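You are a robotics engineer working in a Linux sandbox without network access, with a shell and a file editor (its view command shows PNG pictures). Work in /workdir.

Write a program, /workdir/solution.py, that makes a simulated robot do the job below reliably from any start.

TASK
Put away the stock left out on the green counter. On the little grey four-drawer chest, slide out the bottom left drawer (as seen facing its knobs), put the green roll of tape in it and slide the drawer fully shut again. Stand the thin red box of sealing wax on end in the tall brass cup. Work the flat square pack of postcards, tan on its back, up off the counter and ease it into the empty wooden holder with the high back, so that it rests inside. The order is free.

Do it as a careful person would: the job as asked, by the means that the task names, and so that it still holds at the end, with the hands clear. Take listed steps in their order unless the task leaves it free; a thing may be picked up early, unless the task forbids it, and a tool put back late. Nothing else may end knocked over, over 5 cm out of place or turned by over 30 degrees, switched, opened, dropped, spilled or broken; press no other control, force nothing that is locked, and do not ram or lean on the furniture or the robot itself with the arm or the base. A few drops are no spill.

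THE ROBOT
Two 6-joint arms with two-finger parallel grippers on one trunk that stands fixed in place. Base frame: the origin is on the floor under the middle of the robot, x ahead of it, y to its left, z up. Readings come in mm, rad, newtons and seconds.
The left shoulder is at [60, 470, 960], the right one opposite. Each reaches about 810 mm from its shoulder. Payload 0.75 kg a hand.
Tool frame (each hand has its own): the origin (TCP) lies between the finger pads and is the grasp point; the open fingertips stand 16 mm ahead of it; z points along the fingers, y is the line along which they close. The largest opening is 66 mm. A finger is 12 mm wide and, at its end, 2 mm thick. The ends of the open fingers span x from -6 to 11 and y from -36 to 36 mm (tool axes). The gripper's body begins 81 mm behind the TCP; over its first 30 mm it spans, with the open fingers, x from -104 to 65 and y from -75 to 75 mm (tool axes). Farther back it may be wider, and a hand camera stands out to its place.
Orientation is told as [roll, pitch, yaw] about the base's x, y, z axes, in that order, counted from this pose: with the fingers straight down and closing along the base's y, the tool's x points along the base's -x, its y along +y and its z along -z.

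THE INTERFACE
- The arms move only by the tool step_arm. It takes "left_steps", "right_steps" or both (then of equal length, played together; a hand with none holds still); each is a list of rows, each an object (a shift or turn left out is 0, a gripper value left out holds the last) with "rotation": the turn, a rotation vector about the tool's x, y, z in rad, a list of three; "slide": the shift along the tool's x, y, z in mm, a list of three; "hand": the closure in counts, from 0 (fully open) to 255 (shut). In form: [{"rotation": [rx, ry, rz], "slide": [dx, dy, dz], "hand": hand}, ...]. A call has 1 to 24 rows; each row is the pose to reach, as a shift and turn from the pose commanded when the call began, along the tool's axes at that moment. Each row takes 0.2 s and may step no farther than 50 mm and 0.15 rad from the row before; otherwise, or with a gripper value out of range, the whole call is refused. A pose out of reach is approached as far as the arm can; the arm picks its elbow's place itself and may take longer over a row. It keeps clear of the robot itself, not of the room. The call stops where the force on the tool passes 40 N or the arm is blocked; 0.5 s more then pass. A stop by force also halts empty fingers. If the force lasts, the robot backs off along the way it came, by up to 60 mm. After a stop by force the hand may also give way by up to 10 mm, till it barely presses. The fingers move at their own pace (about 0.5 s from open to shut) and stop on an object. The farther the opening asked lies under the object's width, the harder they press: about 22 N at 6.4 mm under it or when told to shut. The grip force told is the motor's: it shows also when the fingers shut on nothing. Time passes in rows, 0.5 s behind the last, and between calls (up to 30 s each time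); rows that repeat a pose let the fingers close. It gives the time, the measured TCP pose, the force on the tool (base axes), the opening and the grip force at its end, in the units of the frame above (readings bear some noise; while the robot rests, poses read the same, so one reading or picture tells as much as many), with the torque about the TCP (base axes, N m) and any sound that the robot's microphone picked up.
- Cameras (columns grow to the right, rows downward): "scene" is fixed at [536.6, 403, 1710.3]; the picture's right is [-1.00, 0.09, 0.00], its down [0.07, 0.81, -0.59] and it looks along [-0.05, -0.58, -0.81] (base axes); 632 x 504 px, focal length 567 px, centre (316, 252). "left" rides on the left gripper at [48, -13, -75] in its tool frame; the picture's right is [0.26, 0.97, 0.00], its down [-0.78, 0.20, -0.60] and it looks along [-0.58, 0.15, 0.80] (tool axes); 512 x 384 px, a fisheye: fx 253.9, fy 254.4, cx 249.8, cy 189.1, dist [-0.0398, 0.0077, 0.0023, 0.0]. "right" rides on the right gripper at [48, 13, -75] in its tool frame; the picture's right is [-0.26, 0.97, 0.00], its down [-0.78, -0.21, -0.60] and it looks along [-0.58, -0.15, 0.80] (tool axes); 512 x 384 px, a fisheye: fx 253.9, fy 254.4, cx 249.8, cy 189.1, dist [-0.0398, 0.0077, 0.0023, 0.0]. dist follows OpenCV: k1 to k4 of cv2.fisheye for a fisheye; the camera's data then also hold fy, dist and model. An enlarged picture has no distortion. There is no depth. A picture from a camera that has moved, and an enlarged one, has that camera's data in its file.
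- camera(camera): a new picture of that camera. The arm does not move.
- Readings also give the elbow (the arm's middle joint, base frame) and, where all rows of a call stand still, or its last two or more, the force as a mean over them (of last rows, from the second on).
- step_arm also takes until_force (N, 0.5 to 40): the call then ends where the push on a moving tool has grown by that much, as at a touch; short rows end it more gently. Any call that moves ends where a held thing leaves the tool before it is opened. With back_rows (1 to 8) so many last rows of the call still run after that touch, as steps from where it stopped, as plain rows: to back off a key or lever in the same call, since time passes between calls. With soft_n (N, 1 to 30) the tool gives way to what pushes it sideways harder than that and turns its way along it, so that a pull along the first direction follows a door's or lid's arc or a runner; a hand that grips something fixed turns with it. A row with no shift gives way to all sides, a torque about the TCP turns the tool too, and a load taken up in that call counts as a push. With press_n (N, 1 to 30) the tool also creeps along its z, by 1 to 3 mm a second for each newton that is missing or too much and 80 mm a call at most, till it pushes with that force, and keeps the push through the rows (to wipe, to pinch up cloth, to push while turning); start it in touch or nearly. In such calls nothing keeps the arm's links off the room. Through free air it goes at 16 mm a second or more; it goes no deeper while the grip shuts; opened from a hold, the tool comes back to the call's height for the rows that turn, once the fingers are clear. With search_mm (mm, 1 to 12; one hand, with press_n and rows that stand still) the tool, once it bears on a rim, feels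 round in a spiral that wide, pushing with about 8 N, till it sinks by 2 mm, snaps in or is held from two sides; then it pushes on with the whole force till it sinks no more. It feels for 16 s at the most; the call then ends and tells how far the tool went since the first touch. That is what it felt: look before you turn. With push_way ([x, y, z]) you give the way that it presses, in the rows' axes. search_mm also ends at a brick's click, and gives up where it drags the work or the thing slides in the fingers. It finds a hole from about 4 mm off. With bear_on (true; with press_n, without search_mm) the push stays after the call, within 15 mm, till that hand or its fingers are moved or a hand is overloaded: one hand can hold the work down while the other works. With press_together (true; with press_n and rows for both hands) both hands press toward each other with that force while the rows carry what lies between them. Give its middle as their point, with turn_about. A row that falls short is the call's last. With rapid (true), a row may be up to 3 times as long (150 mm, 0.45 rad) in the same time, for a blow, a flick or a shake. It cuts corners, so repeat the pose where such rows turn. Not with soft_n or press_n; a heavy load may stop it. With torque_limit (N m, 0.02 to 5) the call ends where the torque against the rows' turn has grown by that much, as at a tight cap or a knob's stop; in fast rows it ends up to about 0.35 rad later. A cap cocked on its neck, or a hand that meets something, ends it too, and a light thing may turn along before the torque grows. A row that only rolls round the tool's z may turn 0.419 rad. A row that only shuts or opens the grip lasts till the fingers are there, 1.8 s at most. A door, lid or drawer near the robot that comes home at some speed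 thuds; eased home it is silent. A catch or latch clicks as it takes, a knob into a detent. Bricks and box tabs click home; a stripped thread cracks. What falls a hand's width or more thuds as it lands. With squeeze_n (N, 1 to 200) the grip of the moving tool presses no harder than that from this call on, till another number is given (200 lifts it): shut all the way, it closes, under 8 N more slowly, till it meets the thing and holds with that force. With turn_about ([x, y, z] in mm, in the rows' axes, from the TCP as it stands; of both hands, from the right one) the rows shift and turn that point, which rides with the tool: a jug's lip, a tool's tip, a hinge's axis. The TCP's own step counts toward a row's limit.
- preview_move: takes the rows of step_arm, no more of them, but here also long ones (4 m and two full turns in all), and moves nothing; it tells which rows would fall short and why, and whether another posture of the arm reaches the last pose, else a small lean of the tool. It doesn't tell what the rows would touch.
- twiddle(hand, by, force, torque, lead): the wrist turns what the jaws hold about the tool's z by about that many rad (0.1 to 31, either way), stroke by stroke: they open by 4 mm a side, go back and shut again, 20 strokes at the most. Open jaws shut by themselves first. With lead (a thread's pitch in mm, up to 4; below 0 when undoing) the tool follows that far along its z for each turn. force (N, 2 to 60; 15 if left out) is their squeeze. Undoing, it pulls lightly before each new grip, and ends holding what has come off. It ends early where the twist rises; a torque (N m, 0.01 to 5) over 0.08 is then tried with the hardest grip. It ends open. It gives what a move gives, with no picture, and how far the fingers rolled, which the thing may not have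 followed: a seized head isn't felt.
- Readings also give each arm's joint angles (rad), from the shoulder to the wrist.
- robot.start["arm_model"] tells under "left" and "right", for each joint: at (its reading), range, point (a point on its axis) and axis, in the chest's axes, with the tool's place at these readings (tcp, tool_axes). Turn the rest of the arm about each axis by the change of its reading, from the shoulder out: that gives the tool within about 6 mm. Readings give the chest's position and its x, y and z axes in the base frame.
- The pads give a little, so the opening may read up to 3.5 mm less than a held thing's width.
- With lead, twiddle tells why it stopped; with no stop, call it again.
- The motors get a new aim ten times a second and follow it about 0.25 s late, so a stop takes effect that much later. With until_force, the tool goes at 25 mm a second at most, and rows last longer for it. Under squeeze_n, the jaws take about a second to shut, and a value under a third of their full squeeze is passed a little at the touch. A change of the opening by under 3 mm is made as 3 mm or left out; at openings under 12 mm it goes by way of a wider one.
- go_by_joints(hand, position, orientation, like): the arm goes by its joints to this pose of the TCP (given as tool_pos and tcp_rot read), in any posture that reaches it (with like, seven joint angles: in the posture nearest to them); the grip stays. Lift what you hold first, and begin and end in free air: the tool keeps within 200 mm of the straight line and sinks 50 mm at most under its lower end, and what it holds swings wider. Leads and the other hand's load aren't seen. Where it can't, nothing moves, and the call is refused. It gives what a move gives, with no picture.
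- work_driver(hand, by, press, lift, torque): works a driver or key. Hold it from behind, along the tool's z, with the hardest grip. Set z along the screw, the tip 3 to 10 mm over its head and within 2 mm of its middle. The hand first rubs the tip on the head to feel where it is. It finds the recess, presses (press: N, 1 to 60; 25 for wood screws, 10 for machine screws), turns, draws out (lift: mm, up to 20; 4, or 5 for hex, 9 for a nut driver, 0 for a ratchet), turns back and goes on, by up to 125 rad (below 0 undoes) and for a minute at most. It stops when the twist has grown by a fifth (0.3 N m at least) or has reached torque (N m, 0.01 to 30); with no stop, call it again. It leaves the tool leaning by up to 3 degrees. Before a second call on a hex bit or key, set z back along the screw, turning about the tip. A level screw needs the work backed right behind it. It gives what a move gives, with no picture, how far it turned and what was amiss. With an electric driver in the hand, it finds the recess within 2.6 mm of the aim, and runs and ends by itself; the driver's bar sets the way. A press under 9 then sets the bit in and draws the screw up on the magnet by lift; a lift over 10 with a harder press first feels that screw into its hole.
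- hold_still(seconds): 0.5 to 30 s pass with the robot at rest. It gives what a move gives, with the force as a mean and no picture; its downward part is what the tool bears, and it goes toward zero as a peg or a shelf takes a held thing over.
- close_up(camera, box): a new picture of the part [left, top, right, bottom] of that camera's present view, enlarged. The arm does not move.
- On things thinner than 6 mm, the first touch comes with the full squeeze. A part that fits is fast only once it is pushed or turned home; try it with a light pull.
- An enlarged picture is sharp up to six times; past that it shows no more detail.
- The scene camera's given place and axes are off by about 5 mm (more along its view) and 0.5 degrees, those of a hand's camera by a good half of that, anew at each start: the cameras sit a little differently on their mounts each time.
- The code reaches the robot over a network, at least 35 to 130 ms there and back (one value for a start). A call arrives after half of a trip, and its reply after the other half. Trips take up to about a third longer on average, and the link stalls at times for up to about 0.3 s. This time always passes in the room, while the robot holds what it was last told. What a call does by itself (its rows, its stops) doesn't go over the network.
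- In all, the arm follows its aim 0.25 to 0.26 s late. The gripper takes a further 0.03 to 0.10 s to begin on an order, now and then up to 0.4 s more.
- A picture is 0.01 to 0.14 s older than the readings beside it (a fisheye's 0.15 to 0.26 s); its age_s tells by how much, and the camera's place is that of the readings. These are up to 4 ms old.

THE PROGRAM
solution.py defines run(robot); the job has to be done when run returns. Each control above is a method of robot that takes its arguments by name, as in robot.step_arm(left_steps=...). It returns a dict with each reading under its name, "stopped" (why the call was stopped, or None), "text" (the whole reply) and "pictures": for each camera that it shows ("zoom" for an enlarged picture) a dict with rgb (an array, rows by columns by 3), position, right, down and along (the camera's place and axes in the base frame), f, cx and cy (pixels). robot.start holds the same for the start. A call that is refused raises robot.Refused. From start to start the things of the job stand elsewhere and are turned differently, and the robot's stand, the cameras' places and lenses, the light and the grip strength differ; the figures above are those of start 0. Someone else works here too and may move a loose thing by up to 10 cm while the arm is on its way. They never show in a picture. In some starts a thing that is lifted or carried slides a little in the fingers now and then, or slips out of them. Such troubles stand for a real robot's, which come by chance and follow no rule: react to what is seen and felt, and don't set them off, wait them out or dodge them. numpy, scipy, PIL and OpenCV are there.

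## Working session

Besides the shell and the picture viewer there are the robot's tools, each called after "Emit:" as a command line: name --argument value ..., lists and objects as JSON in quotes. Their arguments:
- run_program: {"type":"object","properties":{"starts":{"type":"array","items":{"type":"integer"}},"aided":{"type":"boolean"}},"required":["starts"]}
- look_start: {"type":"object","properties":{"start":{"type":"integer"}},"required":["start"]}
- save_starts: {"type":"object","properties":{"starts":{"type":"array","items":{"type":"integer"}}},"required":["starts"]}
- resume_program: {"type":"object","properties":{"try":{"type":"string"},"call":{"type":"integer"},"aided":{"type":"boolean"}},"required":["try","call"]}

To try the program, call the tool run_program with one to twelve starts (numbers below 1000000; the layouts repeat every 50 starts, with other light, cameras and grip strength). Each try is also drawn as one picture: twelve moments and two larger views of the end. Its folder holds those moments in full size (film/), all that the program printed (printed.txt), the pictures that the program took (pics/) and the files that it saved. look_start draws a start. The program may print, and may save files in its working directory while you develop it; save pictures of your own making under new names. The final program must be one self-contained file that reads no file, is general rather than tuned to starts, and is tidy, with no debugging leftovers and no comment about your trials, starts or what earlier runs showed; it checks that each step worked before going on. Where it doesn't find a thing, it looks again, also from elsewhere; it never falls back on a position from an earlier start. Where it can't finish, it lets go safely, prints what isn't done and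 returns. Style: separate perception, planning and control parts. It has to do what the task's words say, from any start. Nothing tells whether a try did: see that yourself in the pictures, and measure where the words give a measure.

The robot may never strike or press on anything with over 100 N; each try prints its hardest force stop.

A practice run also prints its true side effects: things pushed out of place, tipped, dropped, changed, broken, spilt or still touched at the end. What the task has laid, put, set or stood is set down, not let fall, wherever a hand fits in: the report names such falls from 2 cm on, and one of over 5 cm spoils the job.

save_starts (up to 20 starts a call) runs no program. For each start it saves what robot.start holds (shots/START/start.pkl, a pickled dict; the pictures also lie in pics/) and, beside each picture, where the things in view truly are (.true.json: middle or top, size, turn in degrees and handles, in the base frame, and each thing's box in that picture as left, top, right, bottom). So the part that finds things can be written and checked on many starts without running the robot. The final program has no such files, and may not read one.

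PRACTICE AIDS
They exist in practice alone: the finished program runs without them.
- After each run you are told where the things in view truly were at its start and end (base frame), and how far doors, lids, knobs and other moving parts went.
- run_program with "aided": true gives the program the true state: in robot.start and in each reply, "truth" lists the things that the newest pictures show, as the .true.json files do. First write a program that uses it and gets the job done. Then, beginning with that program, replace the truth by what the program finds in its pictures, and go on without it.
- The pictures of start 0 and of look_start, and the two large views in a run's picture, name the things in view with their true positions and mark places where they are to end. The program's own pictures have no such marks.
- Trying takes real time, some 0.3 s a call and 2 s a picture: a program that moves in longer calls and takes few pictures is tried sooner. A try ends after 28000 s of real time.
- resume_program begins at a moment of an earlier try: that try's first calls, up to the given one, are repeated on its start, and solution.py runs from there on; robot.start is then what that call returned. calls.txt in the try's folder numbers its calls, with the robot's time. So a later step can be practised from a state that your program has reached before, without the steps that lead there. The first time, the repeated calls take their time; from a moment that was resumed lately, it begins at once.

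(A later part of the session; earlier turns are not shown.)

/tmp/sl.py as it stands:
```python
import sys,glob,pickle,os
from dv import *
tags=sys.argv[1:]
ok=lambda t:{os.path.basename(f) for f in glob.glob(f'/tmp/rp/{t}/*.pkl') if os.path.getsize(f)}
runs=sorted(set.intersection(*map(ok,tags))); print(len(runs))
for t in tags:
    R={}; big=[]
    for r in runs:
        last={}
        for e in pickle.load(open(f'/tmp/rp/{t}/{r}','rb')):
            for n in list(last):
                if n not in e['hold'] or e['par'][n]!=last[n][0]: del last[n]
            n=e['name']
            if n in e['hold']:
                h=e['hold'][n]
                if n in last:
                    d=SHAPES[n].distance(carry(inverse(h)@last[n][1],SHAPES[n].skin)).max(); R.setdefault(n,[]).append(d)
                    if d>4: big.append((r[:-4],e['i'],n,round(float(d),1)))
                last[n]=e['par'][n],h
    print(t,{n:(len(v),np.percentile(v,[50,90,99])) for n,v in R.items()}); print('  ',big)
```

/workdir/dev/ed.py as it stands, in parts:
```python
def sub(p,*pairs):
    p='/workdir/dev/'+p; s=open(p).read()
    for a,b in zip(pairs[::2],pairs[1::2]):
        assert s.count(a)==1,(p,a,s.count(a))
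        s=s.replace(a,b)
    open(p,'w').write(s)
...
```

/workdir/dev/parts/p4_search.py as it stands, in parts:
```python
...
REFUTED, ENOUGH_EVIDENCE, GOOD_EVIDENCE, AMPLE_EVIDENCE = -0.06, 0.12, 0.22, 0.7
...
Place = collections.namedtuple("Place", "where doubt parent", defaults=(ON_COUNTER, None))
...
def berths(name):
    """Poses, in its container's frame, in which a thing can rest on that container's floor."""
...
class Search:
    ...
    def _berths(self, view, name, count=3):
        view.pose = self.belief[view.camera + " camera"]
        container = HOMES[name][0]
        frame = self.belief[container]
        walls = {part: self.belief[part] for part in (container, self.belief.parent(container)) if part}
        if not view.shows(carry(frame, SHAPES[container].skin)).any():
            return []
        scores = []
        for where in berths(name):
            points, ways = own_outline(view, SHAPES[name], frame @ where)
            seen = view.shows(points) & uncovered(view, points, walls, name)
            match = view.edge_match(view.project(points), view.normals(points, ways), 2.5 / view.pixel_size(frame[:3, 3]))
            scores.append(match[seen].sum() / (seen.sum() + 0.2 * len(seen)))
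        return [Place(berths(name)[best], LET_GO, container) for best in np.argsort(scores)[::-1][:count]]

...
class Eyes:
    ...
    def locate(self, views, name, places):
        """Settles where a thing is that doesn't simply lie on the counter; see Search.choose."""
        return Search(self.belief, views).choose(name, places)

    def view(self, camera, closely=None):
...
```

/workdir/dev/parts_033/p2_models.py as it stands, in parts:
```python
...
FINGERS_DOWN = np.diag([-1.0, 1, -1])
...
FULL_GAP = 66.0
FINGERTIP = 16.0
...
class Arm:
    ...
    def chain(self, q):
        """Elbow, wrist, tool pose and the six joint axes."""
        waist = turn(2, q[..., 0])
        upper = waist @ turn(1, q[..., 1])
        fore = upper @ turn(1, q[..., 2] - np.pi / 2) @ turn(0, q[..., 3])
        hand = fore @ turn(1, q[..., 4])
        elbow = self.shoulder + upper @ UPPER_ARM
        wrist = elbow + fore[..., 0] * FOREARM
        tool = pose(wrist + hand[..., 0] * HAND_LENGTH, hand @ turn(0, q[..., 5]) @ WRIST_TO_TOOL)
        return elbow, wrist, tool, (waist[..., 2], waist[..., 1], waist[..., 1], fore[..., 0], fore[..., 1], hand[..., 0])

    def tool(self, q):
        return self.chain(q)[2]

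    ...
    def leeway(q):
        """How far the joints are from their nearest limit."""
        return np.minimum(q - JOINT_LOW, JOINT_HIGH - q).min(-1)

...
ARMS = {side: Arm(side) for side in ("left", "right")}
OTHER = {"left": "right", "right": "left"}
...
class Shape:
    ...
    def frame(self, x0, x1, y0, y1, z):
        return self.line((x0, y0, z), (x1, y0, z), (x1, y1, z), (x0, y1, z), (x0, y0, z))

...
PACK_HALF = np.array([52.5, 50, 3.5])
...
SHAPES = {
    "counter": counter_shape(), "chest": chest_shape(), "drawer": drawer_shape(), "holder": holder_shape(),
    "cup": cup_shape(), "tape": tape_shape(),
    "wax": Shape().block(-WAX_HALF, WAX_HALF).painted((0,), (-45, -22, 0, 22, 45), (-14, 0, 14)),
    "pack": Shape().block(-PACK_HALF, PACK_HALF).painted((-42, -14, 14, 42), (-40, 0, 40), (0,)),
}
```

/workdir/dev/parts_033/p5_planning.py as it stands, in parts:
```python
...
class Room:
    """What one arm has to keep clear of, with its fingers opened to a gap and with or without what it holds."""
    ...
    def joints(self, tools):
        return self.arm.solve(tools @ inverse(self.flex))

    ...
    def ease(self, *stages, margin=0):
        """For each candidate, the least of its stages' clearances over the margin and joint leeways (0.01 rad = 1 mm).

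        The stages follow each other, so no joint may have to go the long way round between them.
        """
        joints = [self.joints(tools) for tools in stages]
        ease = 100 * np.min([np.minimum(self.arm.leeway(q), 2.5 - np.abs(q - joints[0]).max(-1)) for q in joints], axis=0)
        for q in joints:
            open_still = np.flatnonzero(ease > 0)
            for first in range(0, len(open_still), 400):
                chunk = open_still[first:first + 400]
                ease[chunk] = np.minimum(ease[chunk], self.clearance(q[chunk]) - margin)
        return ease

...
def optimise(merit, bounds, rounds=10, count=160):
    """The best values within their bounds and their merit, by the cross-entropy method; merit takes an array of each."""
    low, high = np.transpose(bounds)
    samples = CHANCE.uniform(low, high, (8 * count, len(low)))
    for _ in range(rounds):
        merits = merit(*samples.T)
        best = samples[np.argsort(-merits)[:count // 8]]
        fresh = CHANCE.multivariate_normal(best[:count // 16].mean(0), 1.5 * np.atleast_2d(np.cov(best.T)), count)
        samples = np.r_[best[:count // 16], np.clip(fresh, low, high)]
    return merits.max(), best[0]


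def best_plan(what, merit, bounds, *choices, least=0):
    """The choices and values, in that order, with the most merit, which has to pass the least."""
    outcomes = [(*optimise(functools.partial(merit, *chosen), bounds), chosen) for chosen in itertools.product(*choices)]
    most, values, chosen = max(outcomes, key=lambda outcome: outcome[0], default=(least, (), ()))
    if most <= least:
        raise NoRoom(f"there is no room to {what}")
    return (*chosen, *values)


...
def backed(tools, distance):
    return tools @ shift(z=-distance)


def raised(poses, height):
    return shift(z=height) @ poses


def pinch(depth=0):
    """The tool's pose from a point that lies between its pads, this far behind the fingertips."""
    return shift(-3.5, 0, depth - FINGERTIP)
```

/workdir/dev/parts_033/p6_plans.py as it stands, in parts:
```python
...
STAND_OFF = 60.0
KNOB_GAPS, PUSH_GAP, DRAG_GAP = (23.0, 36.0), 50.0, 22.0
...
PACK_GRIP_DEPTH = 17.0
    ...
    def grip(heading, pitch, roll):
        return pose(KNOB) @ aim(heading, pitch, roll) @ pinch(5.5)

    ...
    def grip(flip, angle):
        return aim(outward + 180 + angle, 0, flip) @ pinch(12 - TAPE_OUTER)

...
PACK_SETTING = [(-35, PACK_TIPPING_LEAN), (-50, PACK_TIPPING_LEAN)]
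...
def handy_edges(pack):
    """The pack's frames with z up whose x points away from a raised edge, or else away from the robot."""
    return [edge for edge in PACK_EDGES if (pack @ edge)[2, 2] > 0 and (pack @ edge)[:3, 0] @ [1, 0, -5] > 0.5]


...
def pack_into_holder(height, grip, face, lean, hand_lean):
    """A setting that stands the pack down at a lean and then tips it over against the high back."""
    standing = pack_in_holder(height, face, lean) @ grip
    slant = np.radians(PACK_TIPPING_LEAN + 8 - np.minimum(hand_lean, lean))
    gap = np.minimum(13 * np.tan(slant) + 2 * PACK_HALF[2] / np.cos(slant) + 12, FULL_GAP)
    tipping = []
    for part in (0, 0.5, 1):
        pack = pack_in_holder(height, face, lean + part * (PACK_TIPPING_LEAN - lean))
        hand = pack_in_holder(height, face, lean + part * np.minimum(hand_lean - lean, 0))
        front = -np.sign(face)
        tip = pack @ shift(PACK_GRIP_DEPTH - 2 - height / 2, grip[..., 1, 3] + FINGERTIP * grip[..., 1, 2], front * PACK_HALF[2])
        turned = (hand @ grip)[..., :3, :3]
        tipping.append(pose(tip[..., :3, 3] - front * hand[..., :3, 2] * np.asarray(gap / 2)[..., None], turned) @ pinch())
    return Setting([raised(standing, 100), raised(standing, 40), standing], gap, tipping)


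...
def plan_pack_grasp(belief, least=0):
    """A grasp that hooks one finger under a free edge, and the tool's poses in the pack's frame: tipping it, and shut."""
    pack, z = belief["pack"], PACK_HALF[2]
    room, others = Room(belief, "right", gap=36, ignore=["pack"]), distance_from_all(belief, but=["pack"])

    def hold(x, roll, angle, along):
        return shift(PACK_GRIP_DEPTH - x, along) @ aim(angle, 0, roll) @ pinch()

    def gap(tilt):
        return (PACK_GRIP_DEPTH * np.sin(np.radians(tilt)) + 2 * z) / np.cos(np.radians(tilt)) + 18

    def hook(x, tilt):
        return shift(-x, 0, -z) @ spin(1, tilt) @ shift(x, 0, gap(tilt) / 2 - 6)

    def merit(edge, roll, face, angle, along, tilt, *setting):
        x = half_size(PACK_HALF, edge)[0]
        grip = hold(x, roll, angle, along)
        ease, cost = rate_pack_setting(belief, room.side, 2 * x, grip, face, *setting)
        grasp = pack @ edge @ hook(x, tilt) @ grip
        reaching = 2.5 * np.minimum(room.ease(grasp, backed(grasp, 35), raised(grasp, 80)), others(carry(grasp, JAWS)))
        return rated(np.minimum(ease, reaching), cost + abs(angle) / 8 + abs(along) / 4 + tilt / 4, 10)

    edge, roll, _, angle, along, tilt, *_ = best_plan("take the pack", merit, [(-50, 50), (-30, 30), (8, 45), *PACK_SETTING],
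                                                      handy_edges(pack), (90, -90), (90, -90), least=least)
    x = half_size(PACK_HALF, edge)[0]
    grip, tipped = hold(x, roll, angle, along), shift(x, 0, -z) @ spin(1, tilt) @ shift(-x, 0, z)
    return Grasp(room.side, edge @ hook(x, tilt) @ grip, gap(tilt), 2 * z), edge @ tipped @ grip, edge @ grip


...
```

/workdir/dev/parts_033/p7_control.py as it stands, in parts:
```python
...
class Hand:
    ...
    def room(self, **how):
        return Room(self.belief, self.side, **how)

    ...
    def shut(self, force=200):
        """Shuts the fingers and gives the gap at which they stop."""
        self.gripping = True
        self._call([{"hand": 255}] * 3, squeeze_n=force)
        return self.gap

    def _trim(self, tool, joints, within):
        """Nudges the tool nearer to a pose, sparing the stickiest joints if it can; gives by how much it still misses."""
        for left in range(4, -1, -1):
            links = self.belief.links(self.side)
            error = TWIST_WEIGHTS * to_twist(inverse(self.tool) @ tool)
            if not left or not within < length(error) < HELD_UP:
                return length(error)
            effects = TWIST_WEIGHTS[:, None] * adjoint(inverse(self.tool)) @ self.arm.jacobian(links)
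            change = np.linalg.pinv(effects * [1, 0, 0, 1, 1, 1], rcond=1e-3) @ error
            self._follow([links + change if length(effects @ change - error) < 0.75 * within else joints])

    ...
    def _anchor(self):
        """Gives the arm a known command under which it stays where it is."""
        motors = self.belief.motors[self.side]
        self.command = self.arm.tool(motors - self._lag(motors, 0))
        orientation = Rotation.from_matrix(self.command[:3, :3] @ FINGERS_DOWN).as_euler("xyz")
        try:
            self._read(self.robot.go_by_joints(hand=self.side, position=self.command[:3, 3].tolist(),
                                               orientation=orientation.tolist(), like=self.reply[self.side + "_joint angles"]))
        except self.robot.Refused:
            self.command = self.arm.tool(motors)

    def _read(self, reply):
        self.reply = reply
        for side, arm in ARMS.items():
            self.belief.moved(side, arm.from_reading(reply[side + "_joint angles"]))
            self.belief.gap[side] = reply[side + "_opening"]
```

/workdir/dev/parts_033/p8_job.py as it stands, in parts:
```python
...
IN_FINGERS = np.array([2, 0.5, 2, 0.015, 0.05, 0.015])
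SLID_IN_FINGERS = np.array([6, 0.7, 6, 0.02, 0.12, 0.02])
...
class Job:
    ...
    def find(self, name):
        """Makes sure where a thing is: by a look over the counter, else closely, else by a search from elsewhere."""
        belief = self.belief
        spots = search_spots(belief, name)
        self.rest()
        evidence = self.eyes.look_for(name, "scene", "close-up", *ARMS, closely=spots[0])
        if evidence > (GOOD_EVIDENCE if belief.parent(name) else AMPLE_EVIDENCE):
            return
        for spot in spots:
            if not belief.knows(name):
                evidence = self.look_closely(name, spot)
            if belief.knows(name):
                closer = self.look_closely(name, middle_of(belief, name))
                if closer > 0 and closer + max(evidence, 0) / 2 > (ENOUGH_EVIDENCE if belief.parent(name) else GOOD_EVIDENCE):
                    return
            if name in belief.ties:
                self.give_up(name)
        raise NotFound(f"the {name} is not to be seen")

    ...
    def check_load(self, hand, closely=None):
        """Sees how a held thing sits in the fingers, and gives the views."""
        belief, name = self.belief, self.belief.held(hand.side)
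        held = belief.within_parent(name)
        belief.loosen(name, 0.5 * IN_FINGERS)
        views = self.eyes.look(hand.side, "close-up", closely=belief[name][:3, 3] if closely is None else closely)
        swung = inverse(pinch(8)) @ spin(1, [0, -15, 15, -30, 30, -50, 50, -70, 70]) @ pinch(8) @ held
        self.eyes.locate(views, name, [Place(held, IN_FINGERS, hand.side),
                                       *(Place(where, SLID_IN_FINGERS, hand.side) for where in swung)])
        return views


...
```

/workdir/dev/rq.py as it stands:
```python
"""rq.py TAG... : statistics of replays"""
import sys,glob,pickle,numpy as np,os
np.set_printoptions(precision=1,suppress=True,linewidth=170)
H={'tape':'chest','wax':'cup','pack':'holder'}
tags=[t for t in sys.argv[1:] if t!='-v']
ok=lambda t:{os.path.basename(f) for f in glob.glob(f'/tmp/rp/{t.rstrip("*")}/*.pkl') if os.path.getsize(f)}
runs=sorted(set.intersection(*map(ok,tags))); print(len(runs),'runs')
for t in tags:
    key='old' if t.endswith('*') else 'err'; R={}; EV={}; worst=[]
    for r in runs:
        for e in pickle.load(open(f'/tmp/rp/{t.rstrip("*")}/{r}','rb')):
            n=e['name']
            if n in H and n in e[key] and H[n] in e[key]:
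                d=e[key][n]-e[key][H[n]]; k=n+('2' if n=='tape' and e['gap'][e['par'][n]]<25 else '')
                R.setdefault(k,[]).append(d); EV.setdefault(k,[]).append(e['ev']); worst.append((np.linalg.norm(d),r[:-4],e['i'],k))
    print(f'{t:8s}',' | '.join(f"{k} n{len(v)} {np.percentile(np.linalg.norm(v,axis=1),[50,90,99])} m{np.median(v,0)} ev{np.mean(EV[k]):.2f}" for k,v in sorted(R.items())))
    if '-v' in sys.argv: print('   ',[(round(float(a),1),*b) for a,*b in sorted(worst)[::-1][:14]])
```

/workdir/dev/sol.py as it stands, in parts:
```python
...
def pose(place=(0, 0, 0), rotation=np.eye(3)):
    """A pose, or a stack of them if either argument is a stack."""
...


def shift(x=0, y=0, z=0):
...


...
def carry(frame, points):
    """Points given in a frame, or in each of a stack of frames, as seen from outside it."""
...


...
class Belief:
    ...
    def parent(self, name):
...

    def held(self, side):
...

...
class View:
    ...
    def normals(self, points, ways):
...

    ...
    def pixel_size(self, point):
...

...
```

```bash
cd /workdir/dev; sed -n '1,/# ---- The pack of postcards/p' parts/p6_plans.py
```

```text
# ======================================================================================================
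# Planning: where to hold each thing and how to bring it to its place
# ======================================================================================================

# The arm, its tool's pose in the thing's frame, the gap to come with and the width that the fingers will meet.
Grasp = collections.namedtuple("Grasp", "side grip gap width")
# The arm, its gap, and its tool's poses: clear of a thing, near it, touching it, any number moving it, clear again.
Shove = collections.namedtuple("Shove", "side gap tools")
# In a container's frame, the tool's poses that bring a thing in, the gap to open to, and any poses that follow.
Setting = collections.namedtuple("Setting", "tools gap afterwards", defaults=[()])

STAND_OFF = 60.0
KNOB_GAPS, PUSH_GAP, DRAG_GAP = (23.0, 36.0), 50.0, 22.0
CUP_PUSH, DRAG_PRESS = 34.0, 4.0
DRAWER_PULL, DRAWER_PUSH, DRAWER_TOLERANCE = 2.0, 5.0, 3.0
ON_RUNNERS = np.array([3, 0.3, 0.3, 0.002, 0.002, 0.002])
PACK_GRIP_DEPTH = 17.0
# Where a thing is easy to take: how far behind the counter's front, and at which y.
HANDY = {"wax": (100, 70), "tape": (100, 70), "pack": (23, -190)}
HALF_THICKNESS = {"wax": WAX_HALF[0], "tape": TAPE_HALF, "pack": PACK_HALF[2]}
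PACK_FOOT, PACK_TIPPING_LEAN = 16.0, 12.0
WAX_ENDS = [spin(2, end) @ spin(0, face) for end in (90, -90) for face in range(0, 360, 90)]
PACK_EDGES = [spin(2, edge) @ spin(0, face) for edge in range(0, 360, 90) for face in (0, 180)]


def half_size(half, frame):
    return np.abs(half @ frame[:3, :3])


def plan_rest(belief, side):
    """A pose out of the other arm's way, from which the hand's camera overlooks the counter."""
    room, sign = Room(belief, side, ignore=[OTHER[side]]), ARMS[side].sign

    def tool(x, y, z):
        return shift(x, -sign * y, z) @ aim(20 * sign, 70)

    def merit(x, y, z):
        return rated(room.ease(tool(x, y, z)), (abs(x - 260) + abs(y - 290) + abs(z - 1100)) / 10, AMPLE)

    return tool(*best_plan("rest the arm", merit, [(180, 320), (220, 340), (1030, 1150)]))


def plan_way_out(belief, side):
    """A pose a little away from where the tool is, along the way that gains room fastest."""
    room, tool = Room(belief, side), belief[side]
    ways = np.stack(grid(*[np.linspace(-1, 1, 5)] * 3), -1)
    ways = unit(ways[(length(ways) > 0.9) & (ways[:, 2] >= 0)])
    gains = sum(np.minimum(room.ease(pose(ways * distance) @ tool), distance) / np.sqrt(distance)
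                for distance in (3, 6, 12, 20, 32, 50))
    return pose(50 * ways[np.argmax(gains + 2 * ways @ (Z - tool[:3, 2]))]) @ tool


def plan_lookout(belief, point):
    """An arm, an empty one if possible, and a tool pose from which its camera looks down on the point from nearby."""
    rooms = {side: Room(belief, side, gap=None if belief.held(side) else FULL_GAP, ignore=[OTHER[side]]) for side in ARMS}

    def tool(side, heading, pitch, distance):
        sight = pose(point) @ aim(heading_to(side, point) + heading, pitch)
        return backed(sight, distance) @ spin(1, 12) @ pose(-ARMS[side].camera[:3, 3])

    def merit(side, heading, pitch, distance):
        cost = abs(pitch - 62) / 2 + abs(heading) / 10 + distance / 15 + length(point - ARMS[side].shoulder) / 50
        return rated(rooms[side].ease(tool(side, heading, pitch, distance)), cost + 40 * bool(belief.held(side)), AMPLE)

    side, *values = best_plan("look closely", merit, [(-40, 40), (25, 75), (230, 420)], ARMS)
    return side, tool(side, *values)


def search_spots(belief, name):
    """Points to look at when a thing is missing: where it was last, where it belongs, and all over the counter."""
    known = [other for other in (name, HOMES.get(name, [name])[0]) if other in belief.ties]
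    spots = carry(belief["counter"], np.stack(grid((100, 300), (250, 450, 650, 850), [0]), -1))
    return [middle_of(belief, other) for other in dict.fromkeys(known)] + list(spots)


def middle_of(belief, name):
    return carry(belief[name], SHAPES[name].skin).mean(0)


def plan_put_down(belief, side):
    """A tool pose that lays the held thing on a free spot of the counter where the left arm can take it well."""
    name = belief.held(side)
    hold, front = inverse(belief[name]) @ belief[side], belief["counter"][0, 3]
    opened, loaded = Room(belief, side, gap=belief.gap[side] + 12, load=False), Room(belief, side, ignore=["counter"])
    taker = Room(belief, "left", gap=FULL_GAP, load=False, ignore=[name, "right"])
    bottoms = [np.eye(4), spin(0, 180)] + [spin(1, 90), spin(1, -90)] * (name == "wax")

    def laid(bottom, x, y, heading, tilt):
        level = spin(2, -azimuth((bottom @ hold)[:3, 2])) @ bottom
        turned = spin(2, heading) @ spin(1, np.maximum(tilt, 0)) @ level
        return shift(front + x, y, COUNTER_TOP + 0.5 - carry(turned, SHAPES[name].skin)[..., 2].min(-1)) @ turned

    def merit(bottom, x, y, heading, tilt):
        thing = laid(bottom, x, y, heading, tilt)
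        tool, toward = thing @ hold, heading_to("left", thing[:, :3, 3])
        ease = np.minimum(opened.ease(tool, raised(tool, 40), backed(tool, 40), margin=-4), loaded.ease(tool, margin=10))
        taking = backed(pose(thing[:, :3, 3]) @ aim(toward, 40), 55)
        askew = np.abs(np.sin(np.radians(azimuth(thing[:, :3, 1]) - toward))) * (name == "wax")
        handy = np.clip(taker.ease(taking, backed(taking, STAND_OFF)), -20, 20)
        astray = abs(x - HANDY["wax"][0]) / 10 + abs(y - HANDY["wax"][1]) / 15
        return rated(ease, np.maximum(tilt, 0) + 30 * askew + (20 - handy) / 2 + astray)

    bounds = [(75, 130), (-250, 250), (-180, 180), (-30, 60)]
    return laid(*best_plan(f"put the {name} down", merit, bounds, bottoms)) @ hold


def plan_drag(belief, name):
    """A shove that draws a flat-lying thing to a handy place under the fingertips; the pack then juts out in front."""
    middle, skin, (footing, best_y) = belief[name][:3, 3], carry(belief[name], SHAPES[name].skin), HANDY[name]
    if middle[2] > COUNTER_TOP + 19:
        raise NoRoom(f"the {name} does not lie flat")
    rooms = {side: Room(belief, side, gap=DRAG_GAP, ignore=[name]) for side in ARMS}
    others = distance_from_all(belief, but=[name])

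    def shifts(y):
        return [shift(part * (belief["counter"][0, 3] + footing - middle[0]), part * (y - middle[1]))
                for part in np.linspace(0, 1, 8)]

    def tools(side, y, heading, pitch):
        touch = pose(middle + [3, 0, HALF_THICKNESS[name]]) @ aim(heading_to(side, middle) + heading, pitch) @ pinch()
        return [way @ touch for way in shifts(y)]

    def merit(side, y, heading, pitch):
        stages = tools(side, y, heading, pitch)
        free = np.min([others(carry(way, skin)) for way in shifts(y)[1:]], axis=0)
        ease = np.minimum(rooms[side].ease(raised(stages[0], 40), *stages), free + 3)
        return rated(ease, abs(y - middle[1]) / 20 + abs(y - best_y) / 15 + abs(heading) / 15 + abs(pitch - 80) / 4)

    side, *values = best_plan(f"draw the {name} along", merit, [(best_y - 140, best_y + 140), (-70, 70), (40, 88)], ARMS)
    stages = np.array(tools(side, *values))
    return Shove(side, DRAG_GAP, [raised(stages[0], 40), raised(stages[0], 8), *raised(stages, -DRAG_PRESS),
                                  raised(stages[-1], 40)])


# ---- The drawer and the tape

def drawer_at(extension):
    return shift(-np.asarray(extension)) @ DRAWER_SHUT


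def drawer_extension(belief, drawer):
    return DRAWER_SHUT[0, 3] - (inverse(belief["chest"]) @ drawer)[0, 3]


def drawer_places(likeliest):
    """Where the drawer may be, the likeliest first; none is quite flush, where the chest would hide its edges."""
    extensions = np.clip([likeliest, *np.linspace(0, DRAWER_TRAVEL, 7)], 1.5, DRAWER_TRAVEL)
    return [Place(where, ON_RUNNERS, "chest") for where in drawer_at(extensions)]


def drawer_is_at(belief, extension):
    out = drawer_extension(belief, belief["drawer"])
    return out > extension - DRAWER_TOLERANCE if extension else out < DRAWER_TOLERANCE


def plan_drawer_slide(belief, extension, least=0):
    """A grasp round the knob, and where the tool ends in the chest's frame; to shut it, the open fingertips push."""
    sides = [side for side in ARMS if not belief.held(side)]
    rooms = {side: Room(belief, side, gap=max(KNOB_GAPS), ignore=["drawer"]) for side in sides}
    ends = belief["drawer"], belief["chest"] @ drawer_at(extension)

    def grip(heading, pitch, roll):
        return pose(KNOB) @ aim(heading, pitch, roll) @ pinch(5.5)

    def gap_and_lead(*turns):
        """A gap that keeps the fingertips off the drawer's face if it can, and how far past that they come."""
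        middle = carry(grip(*turns), np.stack(grid(FINGER[0, 1:3], [0], [FINGERTIP]), -1))[..., 0].max(-1)
        slant = np.maximum(np.abs(grip(*turns)[..., 0, 1]) / 2, 1e-3)
        gap = np.clip(-(1 + middle) / slant, *KNOB_GAPS)
        return gap, middle + gap * slant

    def merit(side, heading, pitch, roll):
        stages = [backed(end @ grip(heading, pitch, roll), back) for end in ends for back in (0, STAND_OFF)]
        cost = abs(heading) / 2 + abs(pitch - 33) / 4 + abs(roll) / 8 + (side == "left")
        return rated(rooms[side].ease(*stages), cost + 4 * np.maximum(gap_and_lead(heading, pitch, roll)[1] + 1, 0))

    side, *values = best_plan("take the knob", merit, [(-35, 35), (20, 58), (-50, 50)], sides, least=least)
    gap, lead = gap_and_lead(*values)
    end = drawer_at(extension + DRAWER_PULL if extension else lead - DRAWER_PUSH)
    return Grasp(side, grip(*values), gap, 2 * KNOB_RADIUS), end @ grip(*values)


def before_drawer(belief, name, ahead, aside):
    """Whether a thing stands on the counter within so much of the shut drawer's front."""
    if not belief.knows(name) or belief.parent(name):
        return False
    x, y, _ = (inverse(belief["chest"] @ DRAWER_SHUT) @ belief[name])[:3, 3]
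    return -ahead < x < 0 and abs(y) < aside


def plan_cup_push(belief):
    """A shove that pushes the cup by its foot, between the open fingertips, a little out of the drawer's way."""
    cup = belief["cup"][:3, 3]
    aside, touch = np.sign(cup[1] - belief["drawer"][1, 3]), np.sqrt(CUP_OUTER ** 2 - PUSH_GAP ** 2 / 4) + 3
    rooms = {side: (Room(belief, side, gap=PUSH_GAP), Room(belief, side, gap=PUSH_GAP, ignore=["cup"])) for side in ARMS}
    others = distance_from_all(belief, but=["cup", "wax"])

    def tools(heading, pitch):
        start = pose(cup) @ spin(2, aside * heading) @ shift(-touch, 0, 18)
        near, touching, far = (start @ shift(way) @ aim(0, pitch) @ pinch() for way in (-12, 0, CUP_PUSH))
        return [backed(near, 45), near, touching, far, backed(far, 45)]

    def merit(side, heading, pitch):
        stages = tools(heading, pitch)
        moved = (stages[3] - stages[2])[:, None, :3, 3] + carry(belief["cup"], SHAPES["cup"].skin)
        ease = np.min([rooms[side][0].ease(*stages[:2]), rooms[side][1].ease(*stages), others(moved)], axis=0)
        return rated(ease, abs(heading - 72) / 3 + abs(pitch - 45) / 6)

    side, *values = best_plan("push the cup aside", merit, [(50, 110), (25, 62)], ARMS)
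    return Shove(side, PUSH_GAP, tools(*values))


def plan_tape_grasp(belief, least=0, any_arm=False):
    """Across the roll where it lies flat, by its faces where it stands on its rim; the right arm is to post it."""
    tape = belief["tape"]
    flat = abs(tape[2, 2]) > 0.7
    sides = list(ARMS) if any_arm else ["left" if flat else "right"]
    gap, width = (FULL_GAP, 2 * TAPE_OUTER) if flat else (40, 2 * TAPE_HALF)
    rooms = {side: Room(belief, side, gap=gap) for side in sides}

    def tool(side, heading, pitch):
        if flat:
            return pose(tape[:3, 3]) @ aim(heading_to(side, tape[:3, 3]) + heading, pitch) @ pinch(3.5)
        return pose(tape[:3, 3]) @ aim(azimuth(tape[:3, 2]) + 90 * np.sign(heading), pitch) @ pinch(-9)

    def merit(side, heading, pitch):
        grasp = tool(side, heading, pitch)
        ease = np.minimum(rooms[side].ease(grasp, margin=-4), rooms[side].ease(backed(grasp, STAND_OFF), raised(grasp, 40)))
        return rated(ease, abs(pitch - 55) / 5 + abs(heading) / 20)

    side, *values = best_plan("take the tape", merit, [(-100, 100), (35, 90)], sides, least=least)
    return Grasp(side, inverse(tape) @ tool(side, *values), gap, width)


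def plan_handover(belief, giver):
    """Where the giver shows the tape, low over the counter, and how the other hand takes it by its faces."""
    taker, held = OTHER[giver], inverse(belief[giver]) @ belief["tape"]
    outward = azimuth(held[2, :3])
    rooms = Room(belief, giver, ignore=[taker]), Room(belief, taker, gap=40, ignore=[giver, "tape"])
    front = belief["counter"][0, 3]

    def showing(x, y, z, heading, pitch, roll):
        return shift(front + x, y, COUNTER_TOP + z) @ aim(ARMS[giver].sign * heading, pitch, roll)

    def grip(flip, angle):
        return aim(outward + 180 + angle, 0, flip) @ pinch(12 - TAPE_OUTER)

    def merit(flip, angle, x, y, z, *turns):
        giving = showing(x, y, z, *turns)
        taking = giving @ held @ grip(flip, angle)
        ease = np.minimum(rooms[0].ease(giving, backed(giving, 50)), rooms[1].ease(taking, backed(taking, STAND_OFF)))
        return rated(ease, z / 5 + abs(angle) / 4 + np.maximum(130 - x, 0) / 6, 20)

    flip, angle, *values = best_plan("hand the tape over", merit, [(-30, 30), (50, 220), (-120, 120), (50, 200), (20, 110),
                                                                 (5, 85), (-100, 100)], (90, -90))
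    return showing(*values), Grasp(taker, grip(flip, angle), 40, 2 * TAPE_HALF)


def plan_posting(belief, side):
    """From well above the drawer's mouth to as deep in it as the tape can be brought."""
    gap, aloft = belief.gap[side] + 6, shift(-12, 0, 28)
    room, drawer = Room(belief, side, gap=gap), belief["drawer"]
    middle = (inverse(belief[side]) @ belief["tape"])[:3, 3]

    def entry(quarter, x, y, heading, pitch, roll, way_heading, way_pitch):
        way = aim(way_heading, way_pitch)[..., :3, 2]
        return pose(-36 * way) @ shift(x, y, DRAWER_RIM) @ aim(heading, pitch, quarter + roll) @ pose(-middle), way

    def run(*values):
        tool, way = entry(*values)
        return room.run(drawer @ tool, way @ drawer[:3, :3].T, 2.5, 76)

    def merit(*values):
        tool, way = entry(*values)
        cramped = np.maximum(10 - room.ease(drawer @ aloft @ tool), 0)
        return (run(*values) - 36) * -way[..., 2] - cramped - room.effort(drawer @ tool)

    values = best_plan("put the tape into the drawer", merit, [(14, 32), (-10, 10), (-55, 55), (30, 80), (-40, 40),
                                                              (-40, 40), (45, 85)], (-135, -45, 45, 135))
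    tool, way = entry(*values)
    depth = run(*np.array(values)[:, None])[0]
    return Setting([aloft @ tool, *(pose(way * part * depth) @ tool for part in (0, 0.3, 1))], gap)


# ---- The wax

WAX_SETTING = [(-75, 75), (0, 12), (0, 12), (0, 12), (0, 30)]


def wax_into_cup(belief, side, grip, heading, offset, lean, drop, entry_lean):
    """Tool poses from above the cup down into it, and their cost; the grip is counted from the wax's upper end."""
    cup = belief["cup"][:3, 3]
    facing = pose(cup) @ spin(2, heading_to(side, cup))
    level = spin(1, 90) @ grip
    upright = spin(2, heading - azimuth(level[..., :3, 2])) @ shift(z=WAX_HALF[1]) @ level
    foot = CUP_FLOOR + drop + WAX_HALF[2] * np.sin(np.radians(lean))
    stages = [facing @ shift(-offset * part, 0, foot * part + (CUP_HEIGHT + 32) * (1 - part))
              @ spin(1, -lean * part - entry_lean * (1 - part)) @ upright for part in np.linspace(0, 1, 5)]
    return stages, abs(heading) / 40 + offset / 4 + lean / 3 + drop + entry_lean / 12


def wax_ends(belief):
    """Frames of the wax whose x runs along it and whose z points up, or whose x points down if it stands on end."""
    return [end for end in WAX_ENDS if (belief["wax"] @ end)[2, 2] - (belief["wax"] @ end)[2, 0] > 0.6]


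def wax_gap(end):
    return min(2 * half_size(WAX_HALF, end)[1] + 28, FULL_GAP)


def wax_grip(end, roll, pitch, along, below):
    x, _, z = half_size(WAX_HALF, end)
    return shift(along - x, 0, z - np.minimum(below, 2 * z - 4)) @ aim(0, pitch, roll) @ pinch()


def wax_grasp(side, end, *grip):
    return Grasp(side, end @ wax_grip(end, *grip), wax_gap(end), 2 * half_size(WAX_HALF, end)[1])


def wax_grasp_ease(belief, side, end, hold):
    room, tool = Room(belief, side, gap=wax_gap(end)), belief["wax"] @ end @ hold
    return np.minimum(room.ease(tool, margin=-3), room.ease(backed(tool, STAND_OFF), raised(tool, 40)))


def plan_wax_grasp(belief, least=0):
    """Near one end and aslant, so that the same hold will stand the box in the cup."""

    def merit(side, end, roll, pitch, along, below, *setting):
        hold = wax_grip(end, roll, pitch, along, below)
        stages, cost = wax_into_cup(belief, side, hold, *setting)
        ease = np.minimum(wax_grasp_ease(belief, side, end, hold),
                          Room(belief, side, gap=wax_gap(end) - 18, ignore=["wax"]).ease(*stages))
        overlap = np.minimum(along / np.maximum(np.cos(np.radians(pitch)), 0.01), below / np.sin(np.radians(pitch)))
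        return rated(ease, cost + np.maximum(24 - overlap, 0) + np.maximum(18 - np.minimum(along, below), 0))

    return wax_grasp(*best_plan("stand the wax in the cup", merit, [(10, 135), (12, 40), (10, 32), *WAX_SETTING],
                                ["left"], wax_ends(belief), (0, 180), least=least)[:6])


def plan_wax_lift(belief):
    """From above and near the middle, only to move the box."""

    def merit(side, end, roll, pitch, along, below):
        ease = wax_grasp_ease(belief, side, end, wax_grip(end, roll, pitch, along, below))
        return rated(ease, abs(pitch - 80) / 6 + (WAX_HALF[1] - along) / 4 + (26 - below) / 3)

    return wax_grasp(*best_plan("lift the wax", merit, [(30, 90), (20, WAX_HALF[1]), (14, 26)],
                                ARMS, wax_ends(belief), (0, 180)))


def plan_wax_setting(belief, side):
    """From above the cup till the wax stands on its floor."""
    hold = inverse(belief["wax"]) @ belief[side]
    hold = min((inverse(end) @ hold for end in WAX_ENDS), key=lambda grip: grip[0, 3])
    gap = min(belief.gap[side] + 10, FULL_GAP)
    room, loaded = Room(belief, side, gap=gap, load=False), Room(belief, side)

    def merit(*setting):
        stages, cost = wax_into_cup(belief, side, hold, *setting)
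        return rated(np.minimum(room.ease(*stages), loaded.ease(*stages[:-1], margin=3)), cost + room.effort(stages[0]))

    stages = wax_into_cup(belief, side, hold, *best_plan("stand the wax in the cup", merit, WAX_SETTING))[0]
    return Setting(inverse(belief["cup"]) @ np.array(stages), gap)


# ---- The pack of postcards
```

```bash
cd /workdir/dev; cat > /tmp/e.py <<'E'
from ed import *
sub('parts/p2_models.py','''        return elbow, wrist, tool, (waist[..., 2], waist[..., 1], waist[..., 1], fore[..., 0], fore[..., 1], hand[..., 0])
''','''        axes = waist[..., 2], waist[..., 1], waist[..., 1], fore[..., 0], fore[..., 1], hand[..., 0]
        return elbow, wrist, tool, axes
''')
sub('parts/p4_search.py','''        scores = []
        for where in berths(name):''','''        scores, spread = [], 2.5 / view.pixel_size(frame[:3, 3])
        for where in berths(name):''',
'''view.normals(points, ways), 2.5 / view.pixel_size(frame[:3, 3]))''','''view.normals(points, ways), spread)''',
'''        probes = posture[:3, 3] + np.array([[-18, 0, 0], [0, 0, 0], [18, 0, 0]]) if name == "tape" else \\
            carry(posture, SHAPES[name].paint.mean(0, keepdims=True))
''','''        probes = carry(posture, SHAPES[name].paint.mean(0, keepdims=True))
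        if name == "tape":
            probes = probes + np.outer([-18, 0, 18], X)
''')
sub('parts/p5_planning.py','''        ease = 100 * np.min([np.minimum(self.arm.leeway(q), 2.5 - np.abs(q - joints[0]).max(-1)) for q in joints], axis=0)
''','''        leeways = [np.minimum(self.arm.leeway(q), 2.5 - np.abs(q - joints[0]).max(-1)) for q in joints]
        ease = 100 * np.min(leeways, axis=0)
''',
'''"""The best values within their bounds and their merit, by the cross-entropy method; merit takes an array of each."""''','''"""The most merit and its values within their bounds, by the cross-entropy method; merit takes an array of each."""''',
'''    outcomes = [(*optimise(functools.partial(merit, *chosen), bounds), chosen) for chosen in itertools.product(*choices)]
''','''    outcomes = [(*optimise(functools.partial(merit, *chosen), bounds), chosen)
                for chosen in itertools.product(*choices)]
''')
sub('parts/p6_plans.py','''    rooms = {side: Room(belief, side, gap=None if belief.held(side) else FULL_GAP, ignore=[OTHER[side]]) for side in ARMS}
''','''    rooms = {side: Room(belief, side, gap=None if belief.held(side) else FULL_GAP, ignore=[OTHER[side]])
             for side in ARMS}
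''',
'''        ease = np.minimum(opened.ease(tool, raised(tool, 40), backed(tool, 40), margin=-4), loaded.ease(tool, margin=10))
''','''        ease = np.minimum(opened.ease(tool, raised(tool, 40), backed(tool, 40), margin=-4),
                          loaded.ease(tool, margin=10))
''',
'''    side, *values = best_plan(f"draw the {name} along", merit, [(best_y - 140, best_y + 140), (-70, 70), (40, 88)], ARMS)
''','''    bounds = [(best_y - 140, best_y + 140), (-70, 70), (40, 88)]
    side, *values = best_plan(f"draw the {name} along", merit, bounds, ARMS)
''',
'''    rooms = {side: (Room(belief, side, gap=PUSH_GAP), Room(belief, side, gap=PUSH_GAP, ignore=["cup"])) for side in ARMS}
''','''    rooms = {side: [Room(belief, side, gap=PUSH_GAP, ignore=ignore) for ignore in ([], ["cup"])] for side in ARMS}
''',
'''        grasp = tool(side, heading, pitch)
        ease = np.minimum(rooms[side].ease(grasp, margin=-4), rooms[side].ease(backed(grasp, STAND_OFF), raised(grasp, 40)))
''','''        grasp, room = tool(side, heading, pitch), rooms[side]
        ease = np.minimum(room.ease(grasp, margin=-4), room.ease(backed(grasp, STAND_OFF), raised(grasp, 40)))
''',
'''    flip, angle, *values = best_plan("hand the tape over", merit, [(-30, 30), (50, 220), (-120, 120), (50, 200), (20, 110),
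                                                                 (5, 85), (-100, 100)], (90, -90))
''','''    bounds = [(-30, 30), (50, 220), (-120, 120), (50, 200), (20, 110), (5, 85), (-100, 100)]
    flip, angle, *values = best_plan("hand the tape over", merit, bounds, (90, -90))
''',
'''    values = best_plan("put the tape into the drawer", merit, [(14, 32), (-10, 10), (-55, 55), (30, 80), (-40, 40),
                                                              (-40, 40), (45, 85)], (-135, -45, 45, 135))
''','''    bounds = [(14, 32), (-10, 10), (-55, 55), (30, 80), (-40, 40), (-40, 40), (45, 85)]
    values = best_plan("put the tape into the drawer", merit, bounds, (-135, -45, 45, 135))
''',
'''    tipping = []
    for part in (0, 0.5, 1):
''','''    front, tipping = -np.sign(face), []
    touch = shift(PACK_GRIP_DEPTH - 2 - height / 2, grip[..., 1, 3] + FINGERTIP * grip[..., 1, 2], front * PACK_HALF[2])
    for part in (0, 0.5, 1):
''',
'''        front = -np.sign(face)
        tip = pack @ shift(PACK_GRIP_DEPTH - 2 - height / 2, grip[..., 1, 3] + FINGERTIP * grip[..., 1, 2], front * PACK_HALF[2])
        turned = (hand @ grip)[..., :3, :3]
        tipping.append(pose(tip[..., :3, 3] - front * hand[..., :3, 2] * np.asarray(gap / 2)[..., None], turned) @ pinch())
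''','''        between_tips = (pack @ touch)[..., :3, 3] - front * hand[..., :3, 2] * np.asarray(gap / 2)[..., None]
        tipping.append(pose(between_tips, (hand @ grip)[..., :3, :3]) @ pinch())
''',
'''"""A grasp that hooks one finger under a free edge, and the tool's poses in the pack's frame: tipping it, and shut."""''',
'''"""A grasp that hooks a finger under a free edge, and the tool's poses in the pack's frame: tipping it, and shut."""''',
'''    edge, roll, _, angle, along, tilt, *_ = best_plan("take the pack", merit, [(-50, 50), (-30, 30), (8, 45), *PACK_SETTING],
                                                      handy_edges(pack), (90, -90), (90, -90), least=least)
''','''    bounds, choices = [(-50, 50), (-30, 30), (8, 45), *PACK_SETTING], [handy_edges(pack), (90, -90), (90, -90)]
    edge, roll, _, angle, along, tilt, *_ = best_plan("take the pack", merit, bounds, *choices, least=least)
''')
sub('parts/p7_control.py','''"""Nudges the tool nearer to a pose, sparing the stickiest joints if it can; gives by how much it still misses."""''','''"""Nudges the tool nearer to a pose, sparing the stickiest joints if it can; gives the miss that is left."""''',
'''        orientation = Rotation.from_matrix(self.command[:3, :3] @ FINGERS_DOWN).as_euler("xyz")
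        try:
            self._read(self.robot.go_by_joints(hand=self.side, position=self.command[:3, 3].tolist(),
                                               orientation=orientation.tolist(), like=self.reply[self.side + "_joint angles"]))
''','''        orientation = Rotation.from_matrix(self.command[:3, :3] @ FINGERS_DOWN).as_euler("xyz").tolist()
        try:
            self._read(self.robot.go_by_joints(hand=self.side, position=self.command[:3, 3].tolist(),
                                               orientation=orientation, like=self.reply[self.side + "_joint angles"]))
''')
sub('parts/p8_job.py','''                if closer > 0 and closer + max(evidence, 0) / 2 > (ENOUGH_EVIDENCE if belief.parent(name) else GOOD_EVIDENCE):
''','''                needed = ENOUGH_EVIDENCE if belief.parent(name) else GOOD_EVIDENCE
                if closer > 0 and closer + max(evidence, 0) / 2 > needed:
''',
'''        self.eyes.locate(views, name, [Place(held, IN_FINGERS, hand.side),
                                       *(Place(where, SLID_IN_FINGERS, hand.side) for where in swung)])
''','''        self.eyes.locate(views, name, [None, *(Place(where, SLID_IN_FINGERS, hand.side) for where in swung)])
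''')
E
./py /tmp/e.py; python3 build.py; python3 /tmp/unused.py | grep -v comment; ls /tmp/rp/va | wc -l; ls /tmp/rp/vb | wc -l; cat /tmp/va.log /tmp/vb.log
```

```text
print 1961 print(f"Setback: {setback}.")
print 2287 print(f"Not done: {name}.")
4
4
```

```bash
sleep 570; ls /tmp/rp/va | wc -l; ls /tmp/rp/vb | wc -l
```

```text
22
22
```

```bash
sleep 570; ls /tmp/rp/va | wc -l; ls /tmp/rp/vb | wc -l
```

```text
41
41
```

```bash
sleep 330; cd /workdir/dev; ls /tmp/rp/va | wc -l; pgrep -f rp.py; cat /tmp/va.log /tmp/vb.log | tail -5; ./py /tmp/sl.py va vb; ./py rq.py va vb -v
```

```text
46
46
va {'tape': (215, array([0.45, 1.56, 3.87])), 'pack': (162, array([ 1.11,  6.7 , 27.62])), 'wax': (226, array([0.55, 2.16, 8.27]))}
   [('025_start320', 87, 'pack', 8.1), ('025_start329', 122, 'pack', 6.1), ('025_start341', 21, 'wax', 5.4), ('025_start341', 82, 'pack', 4.7), ('026_start309', 27, 'wax', 4.3), ('026_start309', 97, 'pack', 4.1), ('026_start314', 21, 'wax', 7.4), ('026_start318', 88, 'pack', 33.0), ('028_start304', 67, 'pack', 8.5), ('028_start317', 62, 'pack', 4.9), ('028_start317', 64, 'pack', 4.3), ('028_start318', 20, 'wax', 80.2), ('028_start318', 22, 'wax', 6.6), ('028_start326', 61, 'pack', 6.3), ('029_start1105', 12, 'wax', 47.4), ('029_start1105', 14, 'wax', 8.6), ('029_start1105', 47, 'tape', 6.0), ('029_start1113', 71, 'pack', 8.9), ('029_start1116', 70, 'pack', 4.3), ('032_start408', 69, 'pack', 59.9), ('032_start408', 71, 'pack', 24.2), ('032_start408', 73, 'pack', 11.5), ('032_start408', 85, 'pack', 6.7), ('032_start432', 19, 'wax', 5.1), ('032_start439', 51, 'tape', 5.3), ('033_start1114', 20, 'wax', 5.1), ('033_start1114', 67, 'pack', 4.2), ('033_start1115', 12, 'wax', 5.0), ('033_start1146', 72, 'pack', 7.5), ('033_start1146', 76, 'pack', 7.2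), ('033_start1146', 80, 'pack', 9.3), ('033_start1146', 82, 'pack', 9.7), ('033_start1146', 99, 'pack', 7.7), ('033_start1146', 103, 'pack', 7.5), ('033_start1146', 107, 'pack', 9.5), ('033_start1146', 109, 'pack', 9.4), ('033_start1146', 133, 'pack', 5.8), ('033_start1146', 137, 'pack', 7.7)]
vb {'tape': (215, array([0.43, 1.51, 3.91])), 'pack': (162, array([ 0.83,  3.55, 30.26])), 'wax': (226, array([ 0.49,  1.47, 10.21]))}
   [('025_start320', 16, 'wax', 6.3), ('025_start320', 87, 'pack', 9.5), ('025_start329', 122, 'pack', 5.7), ('025_start341', 21, 'wax', 5.4), ('025_start341', 82, 'pack', 4.6), ('026_start309', 27, 'wax', 4.3), ('026_start314', 21, 'wax', 7.6), ('026_start318', 88, 'pack', 33.3), ('026_start338', 81, 'pack', 5.0), ('026_start338', 83, 'pack', 4.6), ('028_start304', 61, 'pack', 8.4), ('028_start318', 20, 'wax', 80.7), ('028_start318', 22, 'wax', 8.0), ('028_start326', 61, 'pack', 4.9), ('028_start329', 62, 'pack', 4.9), ('029_start1105', 12, 'wax', 50.5), ('029_start1105', 14, 'wax', 10.9), ('029_start1105', 47, 'tape', 6.7), ('029_start1113', 71, 'pack', 9.2), ('029_start1116', 70, 'pack', 4.3), ('032_start408', 69, 'pack', 28.3), ('032_start408', 71, 'pack', 37.2), ('032_start408', 73, 'pack', 13.9), ('032_start408', 85, 'pack', 6.7), ('032_start432', 19, 'wax', 5.3), ('032_start439', 51, 'tape', 5.3), ('033_start1115', 12, 'wax', 5.9)]
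46 runs
va       pack n127 [1.7 3.6 7.1] m[-0.1  0.1 -0.3] ev0.50 | tape n75 [2.1 3.1 3.8] m[-1.   0.7 -0.8] ev0.48 | tape2 n123 [1.7 3.3 8.4] m[-0.7  0.   0.1] ev0.34 | wax n179 [ 1.3  2.9 12.8] m[-0.2  0.  -0.3] ev0.49
    [(25.4, '032_start408', 69, 'pack'), (15.1, '026_start344', 30, 'wax'), (13.2, '026_start344', 28, 'wax'), (12.7, '026_start344', 26, 'wax'), (11.9, '026_start344', 24, 'wax'), (10.4, '026_start344', 20, 'wax'), (10.3, '026_start344', 22, 'wax'), (8.6, '026_start323', 56, 'tape2'), (8.4, '026_start318', 57, 'tape2'), (8.2, '025_start329', 63, 'tape2'), (7.7, '026_start318', 59, 'tape2'), (7.2, '028_start304', 61, 'pack'), (7.0, '026_start318', 55, 'tape2'), (6.9, '028_start304', 63, 'pack')]
vb       pack n127 [ 1.8  3.6 12.6] m[-0.1  0.1 -0.3] ev0.49 | tape n75 [2.2 3.  3.8] m[-1.1  0.6 -0.9] ev0.48 | tape2 n123 [1.7 3.4 9. ] m[-0.7 -0.   0.1] ev0.33 | wax n179 [1.2 2.6 5.2] m[-0.3  0.1 -0.2] ev0.48
    [(35.8, '032_start408', 69, 'pack'), (14.7, '026_start323', 89, 'pack'), (9.4, '026_start318', 57, 'tape2'), (9.0, '026_start318', 59, 'tape2'), (8.9, '032_start401', 10, 'wax'), (8.7, '026_start323', 56, 'tape2'), (8.2, '025_start329', 63, 'tape2'), (7.6, '026_start314', 11, 'wax'), (6.9, '026_start318', 55, 'tape2'), (6.9, '026_start323', 58, 'tape2'), (6.7, '026_start323', 95, 'pack'), (6.6, '026_start323', 60, 'tape2'), (6.3, '025_start317', 55, 'tape2'), (6.2, '026_start323', 91, 'pack')]
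```

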